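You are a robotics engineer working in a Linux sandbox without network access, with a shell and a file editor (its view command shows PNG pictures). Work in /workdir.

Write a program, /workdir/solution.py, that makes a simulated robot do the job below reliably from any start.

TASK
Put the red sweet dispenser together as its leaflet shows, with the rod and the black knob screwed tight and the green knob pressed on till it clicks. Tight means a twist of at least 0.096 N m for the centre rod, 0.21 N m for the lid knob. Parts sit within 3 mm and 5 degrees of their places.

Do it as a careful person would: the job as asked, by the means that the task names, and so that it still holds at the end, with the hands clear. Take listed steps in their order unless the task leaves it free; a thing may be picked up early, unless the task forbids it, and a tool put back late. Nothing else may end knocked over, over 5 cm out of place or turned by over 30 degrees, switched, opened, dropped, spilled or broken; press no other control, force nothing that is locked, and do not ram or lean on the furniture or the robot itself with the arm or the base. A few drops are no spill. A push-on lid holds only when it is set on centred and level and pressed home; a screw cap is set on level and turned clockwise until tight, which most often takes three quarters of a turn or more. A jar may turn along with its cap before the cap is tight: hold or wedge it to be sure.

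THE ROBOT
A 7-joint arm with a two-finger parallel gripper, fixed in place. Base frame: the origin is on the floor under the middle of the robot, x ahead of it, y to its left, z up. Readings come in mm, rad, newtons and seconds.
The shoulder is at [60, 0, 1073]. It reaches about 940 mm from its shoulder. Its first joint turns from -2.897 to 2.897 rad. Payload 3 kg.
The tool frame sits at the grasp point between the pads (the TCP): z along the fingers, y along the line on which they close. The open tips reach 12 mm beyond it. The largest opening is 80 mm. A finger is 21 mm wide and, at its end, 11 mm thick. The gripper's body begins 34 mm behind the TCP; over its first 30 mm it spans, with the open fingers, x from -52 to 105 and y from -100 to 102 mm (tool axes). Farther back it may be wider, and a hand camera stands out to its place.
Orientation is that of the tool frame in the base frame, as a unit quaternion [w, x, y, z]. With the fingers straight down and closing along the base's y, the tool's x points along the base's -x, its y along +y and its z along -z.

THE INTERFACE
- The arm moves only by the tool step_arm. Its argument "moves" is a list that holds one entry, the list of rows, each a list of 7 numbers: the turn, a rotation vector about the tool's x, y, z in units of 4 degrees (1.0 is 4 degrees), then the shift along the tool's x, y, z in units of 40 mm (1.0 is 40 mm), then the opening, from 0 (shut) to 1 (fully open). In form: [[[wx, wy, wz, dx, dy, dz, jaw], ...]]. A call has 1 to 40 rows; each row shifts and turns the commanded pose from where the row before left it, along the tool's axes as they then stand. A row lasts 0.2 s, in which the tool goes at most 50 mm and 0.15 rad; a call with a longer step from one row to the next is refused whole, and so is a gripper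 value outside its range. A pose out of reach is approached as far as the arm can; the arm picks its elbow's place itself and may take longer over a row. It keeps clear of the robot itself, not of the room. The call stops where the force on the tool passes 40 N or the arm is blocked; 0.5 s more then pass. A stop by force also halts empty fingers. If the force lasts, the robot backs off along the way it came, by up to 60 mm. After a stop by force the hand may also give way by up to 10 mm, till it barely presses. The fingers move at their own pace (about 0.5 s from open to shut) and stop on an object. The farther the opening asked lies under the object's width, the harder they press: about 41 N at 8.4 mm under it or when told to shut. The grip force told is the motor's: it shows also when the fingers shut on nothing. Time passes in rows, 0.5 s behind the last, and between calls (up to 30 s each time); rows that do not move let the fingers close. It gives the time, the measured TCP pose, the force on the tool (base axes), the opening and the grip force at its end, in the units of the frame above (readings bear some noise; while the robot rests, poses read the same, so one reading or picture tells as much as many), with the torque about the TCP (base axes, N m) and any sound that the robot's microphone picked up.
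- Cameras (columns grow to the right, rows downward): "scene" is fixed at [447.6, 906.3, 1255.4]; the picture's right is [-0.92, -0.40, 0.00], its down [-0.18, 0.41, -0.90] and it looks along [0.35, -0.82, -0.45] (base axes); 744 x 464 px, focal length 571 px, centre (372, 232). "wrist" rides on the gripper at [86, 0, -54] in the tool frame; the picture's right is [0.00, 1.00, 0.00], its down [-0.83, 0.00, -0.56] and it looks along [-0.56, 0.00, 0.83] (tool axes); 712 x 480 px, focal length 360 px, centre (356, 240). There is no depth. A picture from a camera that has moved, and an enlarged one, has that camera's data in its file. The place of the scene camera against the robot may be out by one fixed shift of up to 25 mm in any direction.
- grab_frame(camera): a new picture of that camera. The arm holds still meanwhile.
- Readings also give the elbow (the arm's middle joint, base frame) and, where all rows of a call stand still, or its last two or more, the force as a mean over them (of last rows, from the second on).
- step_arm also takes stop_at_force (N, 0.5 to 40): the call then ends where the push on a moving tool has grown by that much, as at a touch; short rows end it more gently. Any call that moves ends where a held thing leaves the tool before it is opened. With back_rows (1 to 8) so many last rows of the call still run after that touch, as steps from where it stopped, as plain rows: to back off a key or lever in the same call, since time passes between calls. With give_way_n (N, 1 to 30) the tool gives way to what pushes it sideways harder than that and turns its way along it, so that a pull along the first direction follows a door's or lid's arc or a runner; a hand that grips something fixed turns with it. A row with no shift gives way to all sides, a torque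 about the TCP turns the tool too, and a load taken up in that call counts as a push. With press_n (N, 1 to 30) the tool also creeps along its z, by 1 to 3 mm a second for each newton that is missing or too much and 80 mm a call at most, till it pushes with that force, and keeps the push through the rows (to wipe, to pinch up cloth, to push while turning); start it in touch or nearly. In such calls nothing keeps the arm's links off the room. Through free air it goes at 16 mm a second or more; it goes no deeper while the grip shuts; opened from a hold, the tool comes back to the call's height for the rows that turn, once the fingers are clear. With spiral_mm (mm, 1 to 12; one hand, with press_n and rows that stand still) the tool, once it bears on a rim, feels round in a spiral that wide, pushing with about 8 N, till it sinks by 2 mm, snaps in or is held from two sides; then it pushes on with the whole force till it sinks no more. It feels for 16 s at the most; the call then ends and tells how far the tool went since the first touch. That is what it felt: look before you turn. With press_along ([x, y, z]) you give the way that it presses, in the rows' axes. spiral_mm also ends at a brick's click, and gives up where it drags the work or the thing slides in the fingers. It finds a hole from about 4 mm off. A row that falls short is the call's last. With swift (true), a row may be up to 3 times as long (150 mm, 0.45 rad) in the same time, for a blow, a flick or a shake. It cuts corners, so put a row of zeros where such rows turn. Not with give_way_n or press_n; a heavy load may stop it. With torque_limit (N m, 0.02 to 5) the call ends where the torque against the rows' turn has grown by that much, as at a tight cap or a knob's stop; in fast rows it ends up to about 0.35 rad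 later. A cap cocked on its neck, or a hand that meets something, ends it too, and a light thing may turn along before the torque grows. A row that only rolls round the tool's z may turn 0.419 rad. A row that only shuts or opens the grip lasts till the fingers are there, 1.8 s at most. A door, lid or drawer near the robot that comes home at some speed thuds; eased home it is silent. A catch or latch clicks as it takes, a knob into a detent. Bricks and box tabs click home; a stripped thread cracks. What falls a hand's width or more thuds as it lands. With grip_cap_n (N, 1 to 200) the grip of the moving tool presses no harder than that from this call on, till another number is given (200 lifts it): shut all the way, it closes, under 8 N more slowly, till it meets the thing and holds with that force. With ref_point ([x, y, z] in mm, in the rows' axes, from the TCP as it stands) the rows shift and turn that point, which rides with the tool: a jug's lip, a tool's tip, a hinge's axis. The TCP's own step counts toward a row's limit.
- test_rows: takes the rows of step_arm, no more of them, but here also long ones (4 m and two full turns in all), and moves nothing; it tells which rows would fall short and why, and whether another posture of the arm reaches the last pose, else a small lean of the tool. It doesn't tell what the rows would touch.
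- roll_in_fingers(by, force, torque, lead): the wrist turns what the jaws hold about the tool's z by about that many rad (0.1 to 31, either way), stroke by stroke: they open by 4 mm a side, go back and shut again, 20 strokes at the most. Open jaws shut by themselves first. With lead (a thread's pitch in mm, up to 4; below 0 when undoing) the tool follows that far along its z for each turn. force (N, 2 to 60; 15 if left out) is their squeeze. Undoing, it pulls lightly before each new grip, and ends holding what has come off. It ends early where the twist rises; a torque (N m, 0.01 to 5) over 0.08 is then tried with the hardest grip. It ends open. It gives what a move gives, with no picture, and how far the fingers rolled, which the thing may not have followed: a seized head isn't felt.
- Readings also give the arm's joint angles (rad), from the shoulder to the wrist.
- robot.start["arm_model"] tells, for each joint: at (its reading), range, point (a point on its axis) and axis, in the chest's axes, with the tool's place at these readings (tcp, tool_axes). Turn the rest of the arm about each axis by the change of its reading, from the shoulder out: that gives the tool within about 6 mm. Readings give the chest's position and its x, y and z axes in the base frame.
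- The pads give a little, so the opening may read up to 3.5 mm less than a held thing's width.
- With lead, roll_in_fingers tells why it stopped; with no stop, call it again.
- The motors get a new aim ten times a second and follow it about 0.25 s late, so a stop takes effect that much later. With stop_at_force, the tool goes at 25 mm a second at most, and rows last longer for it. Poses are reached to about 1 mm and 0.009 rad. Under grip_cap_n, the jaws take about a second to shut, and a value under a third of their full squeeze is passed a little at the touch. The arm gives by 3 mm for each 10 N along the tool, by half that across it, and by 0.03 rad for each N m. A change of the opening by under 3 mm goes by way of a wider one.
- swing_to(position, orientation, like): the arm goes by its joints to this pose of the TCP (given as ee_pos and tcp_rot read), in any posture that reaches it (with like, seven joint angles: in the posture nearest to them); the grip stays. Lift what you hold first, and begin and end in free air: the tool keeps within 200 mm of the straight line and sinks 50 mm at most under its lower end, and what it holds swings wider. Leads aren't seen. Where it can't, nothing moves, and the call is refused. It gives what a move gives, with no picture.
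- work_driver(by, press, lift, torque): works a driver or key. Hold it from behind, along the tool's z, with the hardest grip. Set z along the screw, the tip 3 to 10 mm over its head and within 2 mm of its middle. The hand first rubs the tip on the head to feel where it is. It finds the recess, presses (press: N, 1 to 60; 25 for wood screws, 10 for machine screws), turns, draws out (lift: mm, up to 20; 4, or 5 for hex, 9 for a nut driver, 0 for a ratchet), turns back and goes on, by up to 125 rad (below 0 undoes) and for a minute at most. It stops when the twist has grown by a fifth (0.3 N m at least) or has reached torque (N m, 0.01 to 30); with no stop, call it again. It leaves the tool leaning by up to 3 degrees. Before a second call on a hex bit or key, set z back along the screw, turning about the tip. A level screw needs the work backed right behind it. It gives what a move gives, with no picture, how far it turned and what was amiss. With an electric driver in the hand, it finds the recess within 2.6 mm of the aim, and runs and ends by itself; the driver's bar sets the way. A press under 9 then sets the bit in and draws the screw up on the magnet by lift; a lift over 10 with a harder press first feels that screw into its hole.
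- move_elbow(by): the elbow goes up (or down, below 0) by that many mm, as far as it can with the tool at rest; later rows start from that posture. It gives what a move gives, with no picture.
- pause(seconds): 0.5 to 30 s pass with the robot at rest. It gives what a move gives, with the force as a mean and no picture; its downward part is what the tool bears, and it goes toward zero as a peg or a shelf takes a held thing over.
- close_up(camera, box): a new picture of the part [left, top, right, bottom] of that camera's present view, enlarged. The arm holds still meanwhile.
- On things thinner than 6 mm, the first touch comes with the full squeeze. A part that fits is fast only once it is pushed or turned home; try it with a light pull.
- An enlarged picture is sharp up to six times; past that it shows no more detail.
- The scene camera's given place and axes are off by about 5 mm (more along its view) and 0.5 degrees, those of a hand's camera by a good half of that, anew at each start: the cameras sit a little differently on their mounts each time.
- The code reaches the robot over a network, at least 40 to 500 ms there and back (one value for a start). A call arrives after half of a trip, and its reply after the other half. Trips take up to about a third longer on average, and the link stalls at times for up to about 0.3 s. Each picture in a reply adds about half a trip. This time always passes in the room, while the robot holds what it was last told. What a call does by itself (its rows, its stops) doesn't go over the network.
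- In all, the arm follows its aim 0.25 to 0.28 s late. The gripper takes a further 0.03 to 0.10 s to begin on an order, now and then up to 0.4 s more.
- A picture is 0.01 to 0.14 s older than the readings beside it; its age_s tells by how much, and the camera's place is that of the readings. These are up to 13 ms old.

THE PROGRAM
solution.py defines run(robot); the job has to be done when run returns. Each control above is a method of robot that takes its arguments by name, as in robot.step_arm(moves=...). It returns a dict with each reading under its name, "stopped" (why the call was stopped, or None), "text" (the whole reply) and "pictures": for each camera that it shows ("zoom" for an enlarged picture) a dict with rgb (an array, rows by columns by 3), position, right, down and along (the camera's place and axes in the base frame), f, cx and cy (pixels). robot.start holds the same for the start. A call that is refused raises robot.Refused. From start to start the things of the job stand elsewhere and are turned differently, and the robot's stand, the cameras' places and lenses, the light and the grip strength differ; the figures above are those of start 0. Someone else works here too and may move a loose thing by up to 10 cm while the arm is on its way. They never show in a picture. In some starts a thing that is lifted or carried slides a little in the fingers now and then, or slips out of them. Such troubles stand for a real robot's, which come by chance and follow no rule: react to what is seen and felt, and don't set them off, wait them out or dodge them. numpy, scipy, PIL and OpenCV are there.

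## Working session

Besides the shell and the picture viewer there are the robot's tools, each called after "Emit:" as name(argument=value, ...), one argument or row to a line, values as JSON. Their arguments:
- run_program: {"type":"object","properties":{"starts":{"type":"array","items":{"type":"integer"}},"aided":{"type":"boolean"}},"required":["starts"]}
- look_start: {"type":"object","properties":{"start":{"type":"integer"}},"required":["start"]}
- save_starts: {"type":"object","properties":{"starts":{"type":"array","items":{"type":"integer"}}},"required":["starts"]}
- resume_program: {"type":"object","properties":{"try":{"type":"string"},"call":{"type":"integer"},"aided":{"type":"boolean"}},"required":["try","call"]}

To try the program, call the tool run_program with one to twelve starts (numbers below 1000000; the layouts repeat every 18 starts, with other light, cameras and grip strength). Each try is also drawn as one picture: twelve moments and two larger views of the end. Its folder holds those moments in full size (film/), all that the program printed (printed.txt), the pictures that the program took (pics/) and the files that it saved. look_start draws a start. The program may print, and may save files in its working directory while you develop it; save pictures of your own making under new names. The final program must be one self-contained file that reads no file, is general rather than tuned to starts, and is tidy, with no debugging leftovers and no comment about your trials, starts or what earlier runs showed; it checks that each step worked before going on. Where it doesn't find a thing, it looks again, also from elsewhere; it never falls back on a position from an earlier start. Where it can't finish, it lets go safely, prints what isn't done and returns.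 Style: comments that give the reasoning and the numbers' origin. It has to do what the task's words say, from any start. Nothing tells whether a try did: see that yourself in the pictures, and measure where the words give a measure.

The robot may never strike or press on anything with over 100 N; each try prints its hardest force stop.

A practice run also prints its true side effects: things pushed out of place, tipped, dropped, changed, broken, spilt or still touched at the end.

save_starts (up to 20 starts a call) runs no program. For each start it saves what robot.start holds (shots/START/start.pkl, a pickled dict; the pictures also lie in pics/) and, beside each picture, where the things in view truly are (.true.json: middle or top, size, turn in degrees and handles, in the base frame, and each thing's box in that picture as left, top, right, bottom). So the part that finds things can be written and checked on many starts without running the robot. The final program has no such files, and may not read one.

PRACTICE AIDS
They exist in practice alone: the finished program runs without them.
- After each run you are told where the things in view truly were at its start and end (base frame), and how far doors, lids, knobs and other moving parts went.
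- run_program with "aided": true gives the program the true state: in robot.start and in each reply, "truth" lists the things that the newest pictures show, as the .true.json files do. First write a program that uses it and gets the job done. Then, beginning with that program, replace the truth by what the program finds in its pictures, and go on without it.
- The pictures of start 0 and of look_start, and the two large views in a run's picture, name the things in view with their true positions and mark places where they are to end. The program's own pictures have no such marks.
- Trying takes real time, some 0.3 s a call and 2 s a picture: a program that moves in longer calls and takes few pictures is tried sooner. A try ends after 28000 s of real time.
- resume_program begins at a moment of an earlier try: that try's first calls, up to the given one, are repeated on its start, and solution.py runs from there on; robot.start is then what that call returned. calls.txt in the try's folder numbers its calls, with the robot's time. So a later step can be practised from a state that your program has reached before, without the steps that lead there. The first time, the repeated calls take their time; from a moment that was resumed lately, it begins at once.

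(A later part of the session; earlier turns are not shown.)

```bash
cd /workdir && ls && wc -l src/*.py my/*.py && cat src/a_geometry.py
```

```text
my
pics
runs
shots
solution.py
src
start0
   264 src/a_geometry.py
   282 src/b_vision.py
    82 src/c_arm.py
   139 src/d_plan.py
   316 src/e_scene.py
   271 src/f_job.py
    20 my/basefit.py
    41 my/debug.py
   107 my/dev.py
    35 my/fit0.py
    12 my/geo.py
    45 my/lib0.py
    17 my/mont.py
    23 my/partfit.py
     4 my/quiet.py
    50 my/refine.py
     9 my/t10.py
    13 my/t11.py
    17 my/t12.py
    14 my/t13.py
     7 my/t14.py
     8 my/t15.py
    10 my/t3.py
    19 my/t4.py
     5 my/t5.py
    11 my/t6.py
    17 my/t7.py
    14 my/t8.py
     8 my/t9.py
    16 my/t_base.py
    41 my/t_base2.py
    22 my/t_parts.py
    15 my/tile.py
    57 my/x1.py
    25 my/x2.py
    40 my/x3.py
    23 my/x4.py
  2099 total
"""Puts the sweet dispenser together in the order of its leaflet.

Each thing has a small model of its edges and its bulk. The edges are fitted to
the hand camera's pictures: on the table, in the fingers and in the finished
place. The bulk is what the hand is planned around. Lengths are in mm, angles
in rad unless named otherwise, and poses are 4 x 4 matrices in the base frame.
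"""
import itertools

import cv2
import numpy as np
from scipy.optimize import least_squares
from scipy.spatial.transform import Rotation

DEG = np.pi / 180
UP = np.array([0.0, 0.0, 1.0])


class Setback(Exception):
    """A step didn't work; it is tried again from what is seen then."""


# ---------------------------------------------------------------- poses

def frame(position=(0, 0, 0), rotation=np.eye(3)):
    pose = np.eye(4)
    pose[:3, :3], pose[:3, 3] = rotation, position
    return pose


def shift(x=0.0, y=0.0, z=0.0):
    return frame((x, y, z))


def turn(x=0.0, y=0.0, z=0.0):
    return frame(rotation=cv2.Rodrigues(np.array([x, y, z], float))[0])


def inverse(pose):
    return frame(-pose[:3, :3].T @ pose[:3, 3], pose[:3, :3].T)


def carry(pose, points):
    return np.asarray(points, float) @ pose[:3, :3].T + pose[:3, 3]


def nudge(six):
    return shift(*six[:3]) @ turn(*six[3:])


def rotvec(pose):
    return Rotation.from_matrix(pose[:3, :3]).as_rotvec()


def length(vectors):
    return np.linalg.norm(vectors, axis=-1)


def unit(vectors):
    return vectors / (length(vectors)[..., None] + 1e-12)


def wrap(angle):
    return (angle + np.pi) % (2 * np.pi) - np.pi


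def heading(pose):
    return np.arctan2(pose[1, 0], pose[0, 0])


def tilt(pose):
    return np.arccos(np.clip(pose[2, 2], -1, 1))


def apart(a, b):
    return length(a[:3, 3] - b[:3, 3])


def swing(a, b):
    """The shortest turn that takes direction a to direction b."""
    axis = np.cross(a, b)
    return turn(*unit(axis) * np.arctan2(length(axis), np.dot(a, b)))


DOWN = turn(y=np.pi)    # fingers down, camera on the robot's side


def hand(yaw, lean=0.0):
    """A downward tool; with lean its fingers point away from the camera's side."""
    return turn(z=yaw) @ DOWN @ turn(y=-lean)


# ---------------------------------------------------------------- shapes

def arc(radius, z, x=0.0, y=0.0, span=(0, 360)):
    """Points and tangents of a level circle, or of a part of it."""
    count = max(48, int(radius * (span[1] - span[0]) * DEG / 1.5))
    a = np.linspace(*span, count, endpoint=False) * DEG
    return (np.c_[x + radius * np.cos(a), y + radius * np.sin(a), np.full(count, z)],
            np.c_[-np.sin(a), np.cos(a), np.zeros(count)])


def line(a, b, step=1.5):
    a, b = np.array(a, float), np.array(b, float)
    count = max(2, int(length(b - a) / step))
    along = (np.arange(count) + 0.5) / count
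    return a + along[:, None] * (b - a), np.tile(unit(b - a), (count, 1))


def spoke(degrees, r0, r1, z):
    c, s = np.cos(degrees * DEG), np.sin(degrees * DEG)
    return line((r0 * c, r0 * s, z), (r1 * c, r1 * s, z))


def outline(*corners):
    return [line(a, b) for a, b in zip(corners, corners[1:] + corners[:1])]


class Shape:
    """A thing in its own frame, whose origin is the middle of its foot.

    edges: its sharp edges. tubes: round solids (inner radius, outer radius,
    bottom, top). boxes: solids (low corner, high corner). walls: round sides
    whose outline shows (radius, bottom, radius, top). core: points inside it,
    which show its colour from any side. opaque: the tubes that can't be seen
    through, where those aren't all.
    """

    def __init__(self, edges=(), tubes=(), boxes=(), walls=(), colour=None, core=(),
                 opaque=None):
        self.points = np.vstack([np.zeros((0, 3))] + [e[0] for e in edges])
        self.tangents = np.vstack([np.zeros((0, 3))] + [e[1] for e in edges])
        self.tubes, self.boxes, self.walls = tubes, np.array(boxes, float), walls
        self.colour, self.opaque = colour, opaque or tubes
        self.core = np.vstack([np.zeros((0, 3))] + [e[0][::4] for e in core])
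        self.hull = np.vstack([self.points[::4]] + [arc(outer, z)[0][::4] for _, outer, *ends in tubes
                                                    for z in np.linspace(*ends, 3)])
        self.middle = np.array([0, 0, self.hull[:, 2].max(initial=0) / 2])
        self.radius = length(self.hull - self.middle).max(initial=0)

    def edges(self, eye, most):
        """Of about `most` points on edges and side outlines, those that can be seen from eye."""
        points, tangents = [self.points], [self.tangents]
        for r0, z0, r1, z1 in self.walls:
            away = length(eye[:2])
            if away > 1.2 * max(r0, r1):
                for side in (-1, 1):
                    a = np.arctan2(eye[1], eye[0]) + side * np.arccos(r1 / away)
                    c, s = np.cos(a), np.sin(a)
                    p, t = line((r0 * c, r0 * s, z0), (r1 * c, r1 * s, z1))
                    points.append(p)
                    tangents.append(t)
        every = 1 + sum(map(len, points)) // most
        points, tangents = np.vstack(points)[::every], np.vstack(tangents)[::every]
        seen = ~self.hides(points, eye)
        return points[seen], tangents[seen]

    def hides(self, points, eye, skin=0.4):
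        """Which points have this solid between them and eye."""
        hidden = np.zeros(len(points), bool)
        ray = eye - points
        ray[abs(ray) < 1e-9] = 1e-9

        def slab(axis, low, high):
            t = (np.array([[low + skin], [high - skin]]) - points[:, axis]) / ray[:, axis]
            return t.min(0), t.max(0)

        def barrel(radius):
            a, b = (ray[:, :2] ** 2).sum(1), (ray[:, :2] * points[:, :2]).sum(1)
            root = np.sqrt(np.maximum(b * b - a * ((points[:, :2] ** 2).sum(1) - radius ** 2), 0))
            return (-b - root) / a, (-b + root) / a

        def common(*spans):
            return (np.max([s[0] for s in spans], 0).clip(0),
                    np.min([s[1] for s in spans], 0).clip(max=1))

        for inner, outer, bottom, top in self.opaque:
            enter, leave = common(slab(2, bottom, top), barrel(outer - skin))
            bore = barrel(inner + skin)
            hidden |= (enter < leave) & ~((inner > 0) & (bore[0] <= enter) & (leave <= bore[1]))
        for low, high in self.boxes:
            enter, leave = common(*(slab(k, low[k], high[k]) for k in range(3)))
            hidden |= enter < leave
        return hidden

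    def distance(self, points):
        """How far each point is from the solid (below 0 inside it)."""
        def beyond(*excess):
            return (np.sqrt(sum(np.maximum(e, 0) ** 2 for e in excess))
                    + np.minimum(np.maximum.reduce(excess), 0))

        x, y, z = np.moveaxis(points, -1, 0)
        radius = np.hypot(x, y)
        found = [beyond(np.maximum(inner - radius, radius - outer) if inner else radius - outer,
                        np.maximum(bottom - z, z - top))
                 for inner, outer, bottom, top in self.tubes]
        found += [beyond(*(np.maximum(a - v, v - b) for a, v, b in zip(low, (x, y, z), high)))
                  for low, high in self.boxes]
        return np.minimum.reduce(found)


# All sizes below were measured in enlarged pictures taken from several sides.
# The dispenser's frame has x away from the chute and the side box towards -y.
STUD_TOP = 110.5
PIN = (0.0, -93.8)
TRAY_RING = (-109.0, 0.0)
BASE = Shape(
    edges=[arc(58.8, 102.7), arc(56.5, 103.4), arc(54.5, 101.3), arc(48.8, 94.5),
           arc(3, STUD_TOP), arc(3.75, 70.6, *PIN),
           arc(27.5, 12.4, *TRAY_RING), arc(30.6, 12.3, *TRAY_RING),
           line((-144, -34, 6), (-144, 34, 6)),
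           *(line((-143, y, 6), (-70, y, 6)) for y in (-35, 35)),
           spoke(155, 23, 41, 65.6), spoke(205, 23, 41, 65.6)],
    tubes=[(0, 65.7, 0, 11), (0, 58.8, 0, 65.6), (48.8, 58.8, 65, 94.5), (54.5, 58.8, 94, 101.6),
           (56, 58.8, 101, 103), (0, 5.5, 65, 102), (0, 3.3, 102, STUD_TOP)],
    boxes=[((-19, -112, 0), (19, -55, 60)), ((-144, -35, 0), (-55, 35, 6)),
           ((-83, -19, 44), (-55, 19, 60)), ((-2.5, -96, 60), (2.5, -91, 71))],
    colour="red",
    core=[arc(50, 100), arc(52, 20), arc(35, 50), arc(15, 3, *TRAY_RING), arc(10, 30, 0, -98),
          arc(12, 50, 0, -75), arc(10, 10, 0, -98)])

# The table top, and in its frame the shelving at its right edge and the wall behind.
TABLE_FRONT = Shape(edges=[line((-300, -410, 0), (-300, 410, 0))])
TABLE_SIDES = Shape(edges=[line((-300, y, 0), (300, y, 0)) for y in (-410, 410)])
TABLE = Shape(boxes=[((-300, -410, -40), (300, 410, 0))])
SHELVING = Shape(boxes=[((-177, -900, 28), (320, -416, 67)), ((-179, -900, 28), (-167, -416, 143)),
                        ((-119, -900, 348), (320, -416, 465)), ((305, -900, 0), (500, 900, 900))])

# The leaflet is an A3 card that leans back from its lower edge; its stand fills the room behind.
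LEAFLET_LEAN = 28 * DEG
LEAFLET = Shape(edges=outline((0, -210, 0), (0, 210, 0), (0, 210, 297), (0, -210, 297)),
                boxes=[((0, -210, 0), (100, 210, 297))])
BOARD = Shape(edges=outline((-85, -30, 12), (85, -30, 12), (85, 30, 12), (-85, 30, 12)),
              boxes=[((-85, -30, 0), (85, 30, 12))], colour="wood",
              core=[line((-78, y, 9), (78, y, 9)) for y in (-20, 20)])

GEAR = Shape(edges=[arc(11.9, 19.9), arc(5.95, 20), arc(11.85, 5), arc(37.7, 5)],
             tubes=[(6, 36, 0, 5), (6, 12, 0, 20)], walls=[(11.9, 5, 11.9, 20)],
             colour="yellow", core=[arc(30, 3), arc(18, 3)])
WHEEL = Shape(edges=[arc(18, 26), arc(12.5, 26), arc(45, 14), arc(45, 0)],
              tubes=[(12.5, 45, 0, 14), (12.5, 18, 0, 26)], walls=[(18, 14, 18, 26)],
              colour="white", core=[arc(43, 13), arc(15.2, 25)])
# The guard's plate spans 240 degrees; in its place the gap faces +x.
GUARD = Shape(edges=[arc(24, 15), arc(18.6, 15), arc(48, 3, span=(60, 300)),
                     spoke(60, 25, 48, 3), spoke(300, 25, 48, 3)],
              tubes=[(18.6, 48, 0, 3), (18.6, 24, 0, 15)], walls=[(24, 3, 24, 15)],
              colour="blue", core=[arc(38, 2, span=(66, 294)), arc(21.3, 14)])
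ROD = Shape(edges=[arc(9, 100.5), arc(9, 0), arc(3, 127.5)],
            tubes=[(0, 9, 0, 100.5), (0, 3.9, 100.5, 127.5)],
            walls=[(9, 0, 9, 100.5), (3.9, 100.5, 3.9, 126)])
# Of the clear drum, mainly a frosted band at each end shows.
DRUM = Shape(edges=[arc(r, z) for r in (51, 54) for z in (0, 3, 107, 110)],
             tubes=[(51, 54, 0, 110)], opaque=[(51, 54, 0, 3), (51, 54, 107, 110)])
LID = Shape(edges=[arc(19.6, 24), arc(4.4, 24), arc(58.7, 10), arc(59, 0)],
            tubes=[(0, 59, 0, 10), (0, 19.6, 0, 24)], walls=[(19.6, 10, 19.6, 24)],
            colour="red", core=[arc(50, 8), arc(30, 8)])
BLACK_KNOB = Shape(edges=[arc(15, 20), arc(15, 0)], tubes=[(0, 15, 0, 20)],
                   walls=[(15, 0, 15, 20)], colour="black", core=[arc(10, 17), arc(10, 6)])
GREEN_KNOB = Shape(edges=[arc(17, 24), arc(17, 0)], tubes=[(0, 17, 0, 24)],
                   walls=[(17, 0, 17, 24)], colour="green", core=[arc(12, 21), arc(12, 8)])
CUP = Shape(edges=[arc(27.3, 34), arc(25.6, 34), arc(25, 0)],
            tubes=[(25, 26.5, 0, 34), (0, 25, 0, 2)], walls=[(25, 0, 27.3, 34)])
```

```bash
cd /workdir && cat src/b_vision.py src/c_arm.py
```

```text
# ---------------------------------------------------------------- seeing

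# The hand camera's nominal place on the tool; columns: right, down, along.
MOUNT = frame((86.1, 0, -53.7), [[0, -0.8269, -0.5624], [1, 0, 0], [0, -0.5624, 0.8269]])
DIRECTIONS = 8      # edge directions that a search tells apart


def finger_boxes(opening):
    """Pad, slanted stem and root of both fingers, as corner points in the tool frame."""
    sections = [(11, 0, 11), (-8, 0, 14), (-27, 14, 27), (-36, 14, 27)]     # z, inner y, outer y
    return [np.array([(x, side * (opening / 2 + y), z) for z, *ys in pair for y in ys
                      for x in (-10.5, 10.5)])
            for side in (-1, 1) for pair in zip(sections, sections[1:])]


class View:
    """One picture. error is the camera's offset on its mount, shared by all its pictures."""

    def __init__(self, picture, error, opening=None):
        axes = np.array([picture[k] for k in ("right", "down", "along")], float).T
        self.given = frame(picture["position"], Rotation.from_matrix(axes).as_matrix())
        self.error, self.f = error, picture["f"]
        self.centre = np.array([picture["cx"], picture["cy"]]) - 0.5
        self.image = cv2.GaussianBlur(picture["rgb"].astype(np.float32), (0, 0), 1.0)
        self.tool = self.given @ inverse(MOUNT)
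        self.free = np.zeros(self.image.shape[:2], np.uint8)
        self.free[4:-4, 4:-4] = 1
        self.cache = {}
        if opening is not None:
            for corners in finger_boxes(opening):
                # 1 mm more all round covers what the finger's model leaves out.
                corners = corners + np.sign(corners - corners.mean(0))
                hull = cv2.convexHull(self.project(carry(self.tool, corners)).astype(np.int32))
                cv2.fillConvexPoly(self.free, hull, 0)

    @property
    def pose(self):
        return self.given @ nudge(self.error)

    @property
    def eye(self):
        return self.pose[:3, 3]

    def project(self, points, pose=None):
        local = carry(inverse(self.pose if pose is None else pose), points)
        return local[..., :2] / np.maximum(local[..., 2:], 1.0) * self.f + self.centre

    def scale(self, point):
        """Pixels for each mm at this point."""
        return self.f / max(carry(inverse(self.pose), point)[2], 30.0)

    def pixels(self, points, shifts=np.zeros((1, 3))):
        """Flat pixel numbers for each shift and point; those outside land on the masked border."""
        back = inverse(self.pose)
        x, y, depth = (carry(back, points).T.astype(np.float32)[:, None]
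                       + (back[:3, :3] @ shifts.T).astype(np.float32)[..., None])
        scale = np.float32(self.f) / np.maximum(depth, 1)
        rows, columns = self.free.shape
        u, v = ((a * scale + float(c + 0.5)).clip(0, n - 1).astype(np.int32)
                for a, c, n in zip((x, y), self.centre, (columns, rows)))
        return v * columns + u

    def shows(self, points):
        return self.free.take(self.pixels(points)[0]) > 0

    def normals(self, points, tangents):
        along = unit(self.project(points + 0.2 * tangents) - self.project(points))
        return np.c_[along[:, 1], -along[:, 0]]

    def edge_maps(self, slack):
        """For each direction, how clear an edge (0 to 1) lies within slack pixels."""
        if "edges" not in self.cache:
            gx, gy = (cv2.Sobel(self.image, cv2.CV_32F, *d, scale=1 / 8) for d in ((1, 0), (0, 1)))
            xx, yy, xy = (gx * gx).sum(2), (gy * gy).sum(2), (gx * gy).sum(2)
            contrast = np.hypot(xx - yy, 2 * xy) / (self.image.mean(2) + 40) ** 2
            # Grain and soft shadows change by under 1.5 % a pixel, the drum's rim by 4 %.
            strength = contrast ** 2 / (contrast ** 2 + 0.02 ** 4)
            angle = np.arctan2(2 * xy, xx - yy)
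            self.cache["edges"] = [
                (255 * strength * np.cos(angle - 2 * np.pi * k / DIRECTIONS).clip(0) ** 2)
                .astype(np.uint8) for k in range(DIRECTIONS)]
        if slack not in self.cache:
            disc = cv2.getStructuringElement(cv2.MORPH_ELLIPSE, (2 * slack + 1,) * 2)
            maps = [cv2.dilate(m, disc) for m in self.cache["edges"]]
            # Clutter has edges in all directions; a true edge has none across it.
            self.cache[slack] = np.array([cv2.addWeighted(m, 1, maps[k - DIRECTIONS // 2], -0.4, 0)
                                          for k, m in enumerate(maps)])
        return self.cache[slack]

    def colour(self, name):
        """Where the picture has this colour. Ratios of channels outlast changes of light."""
        if name not in self.cache:
            red, green, blue = np.moveaxis(np.log(self.image + 4), 2, 0)
            a, b = red - green, blue - green
            table = (a < -0.07) & (a > -0.3) & (b - a > 0.02) & (b < 0.1) & (self.free > 0)
            light = green - np.median(green[table] if table.mean() > 0.03 else green)
            grey = (abs(a + 0.05) < 0.17) & (abs(b) < 0.2)
            self.cache.update(
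                red=(a > 0.42) & (abs(b) < 0.3), yellow=(a > 0) & (a < 0.5) & (b < -0.62),
                wood=(a > 0.08) & (a < 0.42) & (b < -0.18) & (b > -0.7),
                blue=(a < -0.3) & (b > 0.24), green=(a < -0.32) & (b < -0.22),
                white=grey & (light > 0.1), black=grey & (light < -0.33), grey=grey)
        return self.cache[name]


def unhidden(points, eye, hiders):
    seen = np.ones(len(points), bool)
    for shape, pose in hiders:
        seen &= ~shape.hides(carry(inverse(pose), points), carry(inverse(pose), eye))
    return seen


def thinned(count, most):
    return np.linspace(0, count - 1, min(count, most)).astype(int)


def visible_edges(shape, pose, view, hiders=(), most=400):
    """Up to `most` edge points (own frame) that face the view, and their normals in it."""
    points, tangents = shape.edges(carry(inverse(pose), view.eye), 2 * most)
    chosen = thinned(len(points), most)
    chosen = chosen[unhidden(carry(pose, points[chosen]), view.eye, hiders)]
    points, tangents = points[chosen], tangents[chosen]
    return points, view.normals(carry(pose, points), tangents @ pose[:3, :3].T)


def colour_share(shape, pose, views, shifts, hiders=(), most=24):
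    """How much of the thing would have its colour at each shift from pose."""
    if not shape.colour:
        return np.ones(len(shifts))
    coloured, sampled = np.zeros(len(shifts)), np.zeros(len(shifts))
    core = carry(pose, shape.core[thinned(len(shape.core), most)])
    for view in views:
        at = view.pixels(core[unhidden(core, view.eye, hiders)], shifts)
        free = view.free.take(at)
        shaded = shape.colour == "white" and apart(view.pose, pose) < 200     # by the hand
        coloured += (view.colour("grey" if shaded else shape.colour).take(at) * free).sum(1)
        sampled += free.sum(1)
    return coloured / np.maximum(sampled, 1)


def match(shape, pose, views, shifts=np.zeros((1, 3)), slack=0.0, hiders=(), most=400):
    """How well (0 to 1) edges and colour agree with the thing at each shift from pose.

    slack is how far, in mm, an edge may be off.
    """
    found, sought = np.zeros(len(shifts)), np.zeros(len(shifts))
    for view in views:
        points, normals = visible_edges(shape, pose, view, hiders, most)
        maps = view.edge_maps(int(np.clip(round(slack * view.scale(pose[:3, 3])), 1, 8)))
        kind = np.rint(np.arctan2(normals[:, 1], normals[:, 0]) / np.pi * DIRECTIONS).astype(int)
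        at = view.pixels(carry(pose, points), shifts)
        free = view.free.take(at)
        found += (maps.take(at + kind % DIRECTIONS * view.free.size) * free).sum(1) / 255
        sought += free.sum(1)
    # A thing of which little shows must not score high by chance.
    score = found / np.maximum(sought, 0.3 * min(most, len(shape.points)))
    return score * colour_share(shape, pose, views, shifts, hiders, most // 4)


def grid(radius, step, first=(1, 0, 0), second=(0, 1, 0)):
    steps = np.arange(-(radius // step), radius // step + 1) * step
    a, b = (g.reshape(-1, 1) for g in np.meshgrid(steps, steps))
    return a * np.array(first) + b * np.array(second)


def best_match(shape, poses, views, shifts, slack, hiders=(), most=120):
    """The best of these poses under these shifts: (score, pose)."""
    best = (0.0, poses[0])
    for pose in poses:
        scores = match(shape, pose, views, shifts, slack, hiders, most)
        if scores.max() > best[0]:
            # With slack the best shifts form a plateau; its middle is the answer.
            top = shifts[scores.argmax()]
            plateau = (scores > 0.97 * scores.max()) & (length(shifts - top) < 3 * slack + 0.1)
            best = (scores.max(), shift(*shifts[plateau].mean(0)) @ pose)
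    return best


def nearest_edges(view, at, normals, window):
    """From each pixel in `at`, the signed distance to the edge along its normal, and a weight."""
    steps = np.arange(-np.ceil(window) - 1, np.ceil(window) + 1.1, 0.5)
    across = (at[:, None] + normals[:, None] * steps[:, None]).astype(np.float32)
    along = np.c_[-normals[:, 1], normals[:, 0]].astype(np.float32)[:, None]
    profile = sum(cv2.remap(view.image, across + k * along, None, cv2.INTER_LINEAR)
                  for k in (-1, 0, 1)) / 3
    slope = length(profile[:, 2:] - profile[:, :-2])
    left, mid, right = slope[:, :-2], slope[:, 1:-1], slope[:, 2:]
    contrast = mid / (profile.mean((1, 2))[:, None] + 40)
    peaks = (mid >= left) & (mid > right)
    merit = peaks * np.sqrt(contrast) * np.exp(-(steps[2:-2] / window) ** 2)
    i, k = np.arange(len(at)), merit.argmax(1)
    fine = (left[i, k] - right[i, k]) / (left[i, k] - 2 * mid[i, k] + right[i, k] - 1e-9) / 4
    weight = peaks[i, k] * contrast[i, k] ** 4 / (contrast[i, k] ** 4 + 0.02 ** 4)
    return steps[2:-2][k] + fine.clip(-0.25, 0.25), weight


def fit(shape, pose, views, spread, hiders=(), windows=(2.0, 1.5, 1.0, 0.8, 0.6, 0.6),
        camera_spread=None):
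    """The pose near `pose` at which the model's edges lie on those of the pictures.

    spread: how far each shift (mm) and turn (degrees) of the thing's own frame
    may be off; 0 keeps it. With camera_spread the camera's offset is fitted too.
    """
    units = np.array([1, 1, 1, DEG, DEG, DEG])
    sigma = np.r_[spread * units, np.zeros(6) if camera_spread is None else camera_spread * units]
    loose = np.flatnonzero(sigma)
    x = np.r_[np.zeros(6), views[0].error]
    for window in windows:
        normal, pull = np.diag(np.ones(len(loose))), -x[loose] / sigma[loose]
        for view in views:
            now = pose @ nudge(x[:6])
            points, normals = visible_edges(shape, now, view, hiders)
            seen = view.shows(carry(now, points))
            points, normals = points[seen], normals[seen]
            if len(points) < 8:
                continue

            def pixels(y):
                return view.project(carry(pose @ nudge(y[:6]), points), view.given @ nudge(y[6:]))

            at, reach = pixels(x), max(window * view.scale(now[:3, 3]), 1.5)
            miss, weight = nearest_edges(view, at, normals, reach)
            # Neighbouring points share their errors, so each counts as good to 1.5 pixels only.
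            weight = weight / (1 + (miss / (0.4 * reach)) ** 2) ** 2 / 1.5 ** 2
            slopes = np.array([((pixels(x + 0.01 * sigma * (np.arange(12) == k)) - at) * normals)
                               .sum(1) * 100 for k in loose])
            normal += (slopes * weight) @ slopes.T
            pull += (slopes * weight) @ miss
        x[loose] += np.linalg.solve(normal, pull) * sigma[loose]
        views[0].error[:] = x[6:]
    return pose @ nudge(x[:6])


def search(shape, attitudes, views, spots):
    """Rough poses of the thing standing at these spots in any of these attitudes, best first.

    Its outline is taken to stay the same within a tile of 56 mm.
    """
    found = {}
    for attitude in attitudes:
        likely = spots[colour_share(shape, attitude, views, spots) > 0.3]
        for tile in np.unique(np.rint(likely[:, :2] / 56), axis=0):
            pose = shift(*tile * 56, spots[0, 2]) @ attitude
            seeing = [v for v in views if v.shows(pose[:3, 3] + grid(28, 28)).any()]
            best = best_match(shape, [pose], seeing, grid(28, 3.5), 2.3, most=64)
            found[tuple(tile)] = max(best, found.get(tuple(tile), best), key=lambda f: f[0])
    return [pose for score, pose in sorted(found.values(), key=lambda f: -f[0]) if score > 0.1]


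CAMERA_SPREAD = np.array([3, 3, 3, 0.4, 0.4, 0.4])      # mm and degrees, from the data sheet


def calibrate(site, views):
    """Fits the dispenser's pose and the camera's offset on its mount to the same pictures.

    The rim has several edges close together, which a fit from afar would mix
    up. So each picture is first matched by itself, and the offset that explains
    their disagreement is the start for the common fit.
    """
    error = views[0].error
    marks = BASE.points[::15]
    seen = []
    for view in views:
        poses = [site @ shift(z=z) @ turn(z=yaw * DEG) for z in range(-8, 9, 2) for yaw in (-2, 0, 2)]
        _, pose = best_match(BASE, poses, [view], grid(8, 1), 0.5, most=200)
        pose = fit(BASE, pose, [view], np.array([2, 2, 2, 0, 0, 1.5]), windows=(1.5, 1.2, 1, 0.8))
        shown = marks[view.shows(carry(pose, marks))]
        seen.append((view, shown, view.project(carry(pose, shown))))
    sigma = np.r_[5, 5, 2, 1e-3, 1e-3, 2, CAMERA_SPREAD] * np.tile([1, 1, 1, DEG, DEG, DEG], 2)

    def misses(x):
        return np.concatenate([x / sigma] + [
            (view.project(carry(site @ nudge(x[:6]), shown), view.given @ nudge(x[6:])) - at).ravel()
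            for view, shown, at in seen])

    x = least_squares(misses, np.r_[np.zeros(6), error], x_scale=sigma, loss="soft_l1").x
    error[:] = x[6:]
    site = shift(*carry(site, x[:3])) @ turn(z=heading(site) + x[5])
    return fit(BASE, site, views, np.array([3, 3, 2, 0, 0, 1]), camera_spread=CAMERA_SPREAD,
               windows=(1.2, 1.0, 0.8, 0.8, 0.6, 0.6))


# ---------------------------------------------------------------- moving

def partway(a, b, share):
    return shift(*(b[:3, 3] - a[:3, 3]) * share) @ a @ turn(*rotvec(inverse(a) @ b) * share)


def between(a, b, step, turn_step):
    """Poses on the straight way from a to b, without a."""
    count = max(1, int(np.ceil(max(apart(a, b) / step,
                                   length(rotvec(inverse(a) @ b)) / turn_step))))
    return [partway(a, b, k / count) for k in range(1, count + 1)]


class Arm:
    """The robot's controls in terms of poses.

    Rows go on from the commanded pose, which the robot doesn't tell. The tool
    sticks up to 1 mm to either side of it, so `aim` averages the readings.
    """

    def __init__(self, robot):
        self.robot = robot
        self.error = np.zeros(6)        # of the hand camera on its mount
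        self.offset = np.zeros(3)       # of the pose readings against the camera's places
        self.take(robot.start)
        self.jaw = 0.0 if robot.start["grip_force"] > 5 else min(self.width / 80, 1.0)

    def take(self, reply, goal=None):
        """Notes a reply; goal is the commanded pose where that is known."""
        w, x, y, z = reply["tcp_rot"]
        self.pose = frame(reply["ee_pos"] + self.offset,
                          Rotation.from_quat([x, y, z, w]).as_matrix())
        self.reply, self.width = reply, reply["grip_width"]
        self.force = np.array(reply.get("mean force", reply["force"]))
        if goal is None:
            self.aim, self.samples = self.pose, 0
        else:
            self.samples += 1
            self.aim = partway(goal, self.pose, max(1 / self.samples, 0.25))
        return reply

    def rows(self, poses):
        changes = [inverse(a) @ b for a, b in zip([self.aim] + poses, poses)]
        return [np.r_[rotvec(c) / (4 * DEG), c[:3, 3] / 40, self.jaw].tolist() for c in changes]

    def follow(self, poses, step=40.0, turn_step=0.13, rest=0, **options):
        """Goes through these poses, then rests for some rows; tells whether it got there."""
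        poses = [p for a, b in zip([self.aim] + poses, poses) for p in between(a, b, step, turn_step)]
        poses += poses[-1:] * rest
        while poses:
            now, poses = poses[:40], poses[40:]
            reply = self.robot.step_arm(moves=[self.rows(now)], **options)
            whole = not reply["stopped"] and "out of reach" not in reply["text"]
            self.take(reply, now[-1] if whole and "press_n" not in options else None)
            if not whole:
                return False
        return True

    def grip(self, opening):
        self.jaw = float(np.clip(opening / 80, 0, 1))
        self.follow([self.aim])

    def look(self, point=None, radius=0.0):
        """A picture of the hand camera, enlarged to the ball round point if there is one."""
        if point is None:
            picture = self.robot.grab_frame(camera="wrist")["pictures"]["wrist"]
        else:
            lens = self.robot.start["pictures"]["wrist"]
            size = np.array(lens["rgb"].shape[1::-1])
            *across, depth = carry(inverse(self.pose @ MOUNT @ nudge(self.error)), point)
            scale = lens["f"] / max(depth, 1)
            half = size / 2 * np.clip(2 * radius * scale / size[1], 1 / 6, 1)
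            middle = np.clip(np.array(across) * scale + size / 2, half, size - half)
            box = np.rint(np.r_[middle - half, middle + half]).astype(int).tolist()
            picture = self.robot.close_up(camera="wrist", box=box)["pictures"]["zoom"]
        view = View(picture, self.error, self.width)
        # Everything is measured by the camera, so its idea of the tool's place counts.
        change = view.tool[:3, 3] - self.pose[:3, 3]
        self.offset, self.aim, self.pose = self.offset + change, shift(*change) @ self.aim, view.tool
        return view
```

```bash
cd /workdir && cat src/d_plan.py my/x4.py my/debug.py my/build.sh
```

```text
# ---------------------------------------------------------------- planning

SHOULDER = np.array([60.0, 0.0, 1073.0])
# From the arm model of robot.start: shoulder to elbow, elbow to wrist, the
# wrist's offset from the tool's axis, and the TCP's distance from that offset.
UPPER_ARM, FOREARM, WRIST_OFFSET, HAND_LENGTH = 326.6, 392.8, 88.0, 207.0
ROLL_LIMITS = (-3.648, 2.077)       # the last joint; 0 has the camera on the robot's side
ROLL_MIDDLE = sum(ROLL_LIMITS) / 2


def dot(a, b):
    return (a * b).sum(-1, keepdims=True)


def posture(poses):
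    """For tool poses: elbow, wrist, last joint's angle, and whether the arm reaches them.

    The elbow is taken to stay up. The wrist's place depends on the forearm's
    direction, and that on the wrist's place; a few rounds settle both.
    """
    x, z = poses[:, :3, 0], poses[:, :3, 2]
    wrist = flange = poses[:, :3, 3] - HAND_LENGTH * z
    for _ in range(4):
        span = length(wrist - SHOULDER)[:, None]
        out = unit((wrist - SHOULDER) * (1, 1, 0))
        rise = np.arcsin((wrist - SHOULDER)[:, 2:] / span)
        lift, drop = (np.arccos(np.clip((a * a + span * span - b * b) / (2 * a * span), -1, 1))
                      for a, b in ((UPPER_ARM, FOREARM), (FOREARM, UPPER_ARM)))
        elbow = SHOULDER + UPPER_ARM * (out * np.cos(rise + lift) + UP * np.sin(rise + lift))
        pitch = rise - drop - 12.1 * DEG        # the forearm is cranked at the elbow
        side = np.cross(UP, out)
        hinge = np.cross(out * np.cos(pitch) + UP * np.sin(pitch), z)
        bend = dot(hinge, side)
        # With a straight wrist the hinge is undefined, and the elbow gives way instead.
        offset = unit(np.cross(z, hinge * np.tanh(bend / 0.1) + 0.05 * side))
        wrist = flange - WRIST_OFFSET * offset
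    roll = np.arctan2(dot(np.cross(x, offset), z), -dot(x, offset))[:, 0]
    roll = ROLL_MIDDLE + wrap(roll - ROLL_MIDDLE)
    # 11 mm short of a straight arm, and 0.15 to 0.25 rad inside the joints' limits.
    reached = ((span[:, 0] < UPPER_ARM + FOREARM - 11) & (span[:, 0] > 240) & (bend[:, 0] > -0.4)
               & (roll > ROLL_LIMITS[0] + 0.25) & (roll < ROLL_LIMITS[1] - 0.25))
    return elbow, wrist, roll, reached


def skin(low, high, step, gap):
    """Points on the faces of a box, each with the gap that it has to keep."""
    axes = [np.linspace(a, b, int(np.ceil((b - a) / step)) + 1) for a, b in zip(low, high)]
    points = np.stack(np.meshgrid(*axes), -1).reshape(-1, 3)
    points = points[((points == low) | (points == high)).any(1)]
    return np.c_[points, np.full(len(points), gap)]


# The hand in the tool frame, from the data sheet and pictures: its body, the box on
# its back, the camera and its bracket, the plug on its side, and the round last links.
HAND = np.vstack(
    [skin((-23, -102, -46), (23, 102, -34), 13, 2), skin((-32, -102, -100), (32, 102, -46), 22, 5),
     skin((-52, -19, -98), (-32, 19, -50), 13, 5), skin((79, -14, -82), (109, 14, -50), 16, 5),
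     skin((-32, -104, -150), (32, 104, -100), 35, 8)]
    + [(x, 0, -100 + 0.4 * (x - 30), 22) for x in (45, 60, 75)]
    + [(0, 0, z, radius) for z, radius in ((-125, 50), (-150, 52), (-180, 60), (-215, 62),
                                           (-250, 62))])


def hand_points(opening):
    """The hand with its fingers at this opening."""
    fingers = [np.c_[a + t * (b - a), np.zeros(len(a))] for corners in finger_boxes(opening)
               for a, b in [(corners[:4], corners[4:])] for t in (0, 0.33, 0.67, 1)]
    middles = [(f[::2] + f[1::2]) / 2 for f in fingers]
    return np.vstack([HAND] + fingers + middles)


def clearance(poses, points, obstacles):
    """For each tool pose, how near (mm) the points on the tool and the forearm come to anything.

    Out of reach counts as deep inside.
    """
    poses = np.array(poses)
    elbow, wrist, _, reached = posture(poses)
    nearest = np.full(len(poses), -1e3)
    poses, elbow, wrist = poses[reached], elbow[reached, None], wrist[reached, None]
    placed = points[:, :3] @ poses[:, :3, :3].transpose(0, 2, 1) + poses[:, None, :3, 3]
    placed = np.hstack([placed, wrist + np.linspace(0, 1, 8)[:, None] * (elbow - wrist)])
    gaps = np.r_[points[:, 3], np.full(8, 75.0)]
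    nearest[reached] = np.min([(shape.distance(carry(inverse(pose), placed)) - gaps).min(1)
                               for shape, pose in obstacles], 0)
    return nearest


def bearing(point):
    return np.arctan2(point[1] - SHOULDER[1], point[0] - SHOULDER[0])


def polar(pose):
    """Bearing, radius and height about the shoulder, and yaw (unwrapped), pitch and roll."""
    point = pose[:3, 3]
    yaw, pitch, roll = Rotation.from_matrix((pose @ DOWN)[:3, :3]).as_euler("ZYX")
    yaw = wrap(yaw - bearing(point) + ROLL_MIDDLE) - ROLL_MIDDLE
    return np.array([bearing(point), length((point - SHOULDER)[:2]), point[2], yaw, pitch, roll])


def unpolar(values):
    angle, radius, height, yaw, pitch, roll = values
    return (shift(*SHOULDER[:2]) @ turn(z=angle) @ shift(radius, 0, height) @ turn(z=yaw)
            @ turn(y=pitch) @ turn(x=roll) @ DOWN)


def route(start, goal, points, obstacles, room=20.0):
    """Poses from start to goal, or None. The way is as low as `room` mm of air allow.

    Going round the shoulder keeps the way in reach and the last joint inside its range.
    """
    a, b = polar(start), polar(goal)
    ways = [[a, b]]
    for rise, radius in itertools.product((0, 30, 60, 100, 150, 220), (1e3, 680, 560, 440)):
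        ups = [np.r_[p[:2], max(a[2], b[2]) + rise, p[3:]] for p in (a, b)]
        ins = [np.r_[p[0], min(p[1], radius), p[2:]] for p in ups]
        ways += [[a, ups[0], *ins, ups[1], b], [a, *ins, b]][:1 + (radius < max(a[1], b[1]))]
    at_ends = clearance([start, goal], points, obstacles)
    best, best_shortfall = None, np.inf
    for way in ways:
        poses = []
        for p, q in zip(way, way[1:]):
            count = int(np.ceil(length((q - p) * (max(p[1], q[1]), 1, 1, 170, 250, 250)) / 20))
            poses += [unpolar(p + (q - p) * k / count) for k in range(1, count + 1)]
        if not poses:
            return [goal]
        places = np.array(poses)[:, :3, 3]
        # Near the two ends there can't be more room than they have themselves.
        ends = np.min([c - 2 + 0.2 * length(places - end[:3, 3])
                       for c, end in zip(at_ends, (start, goal))], 0)
        found = clearance(poses, points, obstacles)
        shortfall = (np.minimum(ends, room) - found).max()
        if shortfall <= 0:
            return poses
        if shortfall < best_shortfall and (found > np.minimum(ends, 3)).all():
            best, best_shortfall = poses, shortfall
    return best


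def like_of(pose):
    elbow,wrist,roll,_=(v[0] for v in posture(np.array([pose])))
    b=bearing(wrist); out=np.array([np.cos(b),np.sin(b),0]); up=elbow-SHOULDER; fore=wrist-elbow
    j2=np.arctan2(up@out,up[2])-14.63*DEG
    j4=np.arccos(unit(up)@unit(fore))+26.7*DEG
    return [b,j2,0,j4,0,np.pi-j2-j4+np.arctan2(pose[:3,2]@out,-pose[2,2]),roll]
def run(robot):
    robot=_Spy(robot); arm=Arm(robot); J=Job(arm)
    first=J.find_dispenser(); J.find_furniture([first])
    LOG(np.array(like_of(arm.pose)),arm.reply['joint angles'])
    np.random.seed(1)
    spots=J.table_spots(60)
    for k in range(14):
        P=J.vantages([spots[np.random.randint(len(spots))]],(280,400))
        if not len(P): continue
        goal=P[np.random.randint(len(P))]
        R=route(arm.aim,goal,hand_points(80),J.things())
        for p in R[::-(8 if k<7 else 40)][::-1]:
            x,y,z,w=Rotation.from_matrix(p[:3,:3]).as_quat(); t=arm.reply['time']; d=apart(p,arm.pose)
            try: arm.take(robot.swing_to(position=(p[:3,3]-arm.offset).tolist(),orientation=[w,x,y,z],like=[float(v) for v in like_of(p)]),p)
            except robot.Refused as e: LOG('refused',e); continue
            r=arm.reply
            LOG(k,'%.1f s %.0f mm'%(r['time']-t,d),(polar(arm.pose)/(DEG,1,1,DEG,DEG,DEG)).round()[:5],np.array(r['joint angles']),(np.array(r['joint angles'])-like_of(p)).round(1),show(inverse(p)@arm.pose).round(1),r['stopped'],EXTRA(r))


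np.set_printoptions(precision=2, suppress=True, linewidth=200, legacy="1.25")
_log = open("log.txt", "w")
def LOG(*a): print(*a, file=_log, flush=True)
def show(T): return np.r_[T[:3, 3], rotvec(T) / DEG]
def EXTRA(r): return [l[:150] for l in r['text'].split('\n') if l.split(':')[0] not in ('time','ee_pos','tcp_rot','force','moment','grip_width','grip_force','joint angles','elbow','chest position','chest axes','mean force','truth','stops so far') and not l.startswith(('joints allow','stopped'))]
NAMES = {p.shape: p.name for p in PARTS} | {BOARD: "board"}
import pickle as _pickle
_snaps = open("snaps.pkl", "wb")
_truth = {}
_TN = {'gear': 'drive gear', 'wheel': 'portion wheel', 'guard': 'guard plate', 'drum': 'dispenser drum', 'lid': 'dispenser lid', 'cup': 'catch cup', 'rod': 'centre rod', 'black knob': 'lid knob', 'green knob': 'turning knob'}
_View_init = View.__init__
def _init(self, picture, error, opening=None):
    _View_init(self, picture, error, opening)
    self.key = (np.array(picture["position"]), picture["f"], picture["cx"], opening)
View.__init__ = _init
class _Spy:
    def __init__(self, robot): self._r = robot; self.start = robot.start; self.Refused = robot.Refused; self.n = 0
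    def __getattr__(self, name):
        def call(**k):
            r = getattr(self._r, name)(**k); self.n += 1
            if r.get("pictures") and r.get("truth"):
                _truth.clear(); t = r["truth"]; t = t.get("things", t) if isinstance(t, dict) else t
                _truth.update({x["name"]: x for x in t if isinstance(x, dict) and "name" in x})
            if any(w in r["text"].lower() for w in ("sound", "heard", "thud", "click", "crack")) or (r.get("stopped") and "changed by as much" not in r["stopped"]):
                LOG("    [%d %s]" % (self.n, name), r.get("stopped"), EXTRA(r))
            return r
        return call
def TRUE(part, pose, axes=np.eye(4)):
    t = _truth.get(_TN[part.name])
    if not t: return "-"
    mid = carry(pose, part.shape.middle + (-12 * (part.shape is GUARD), 0, 0))
    return "true", (axes[:3, :3].T @ (np.array(t["centre"]) - mid)).round(1), t.get("size")
def SNAP(job, tag, part, views, pose):
    _pickle.dump(dict(tag=tag, part=part and part.name, views=[v.key for v in views], pose=pose, error=job.arm.error.copy(), tool=job.arm.pose,
        places={NAMES.get(s, "base" if s is BASE else "table" if s is TABLE else "leaflet" if s is LEAFLET else "shelving"): p for s, p in job.places.items()},
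        fitted=[p.name for p in job.fitted], load=job.load and job.load[1], truth=dict(_truth), call=job.arm.robot.n), _snaps); _snaps.flush()
_run = run
def run(robot):
    _run(_Spy(robot))
cd /workdir; cat src/*.py my/debug.py $1 > solution.py
```

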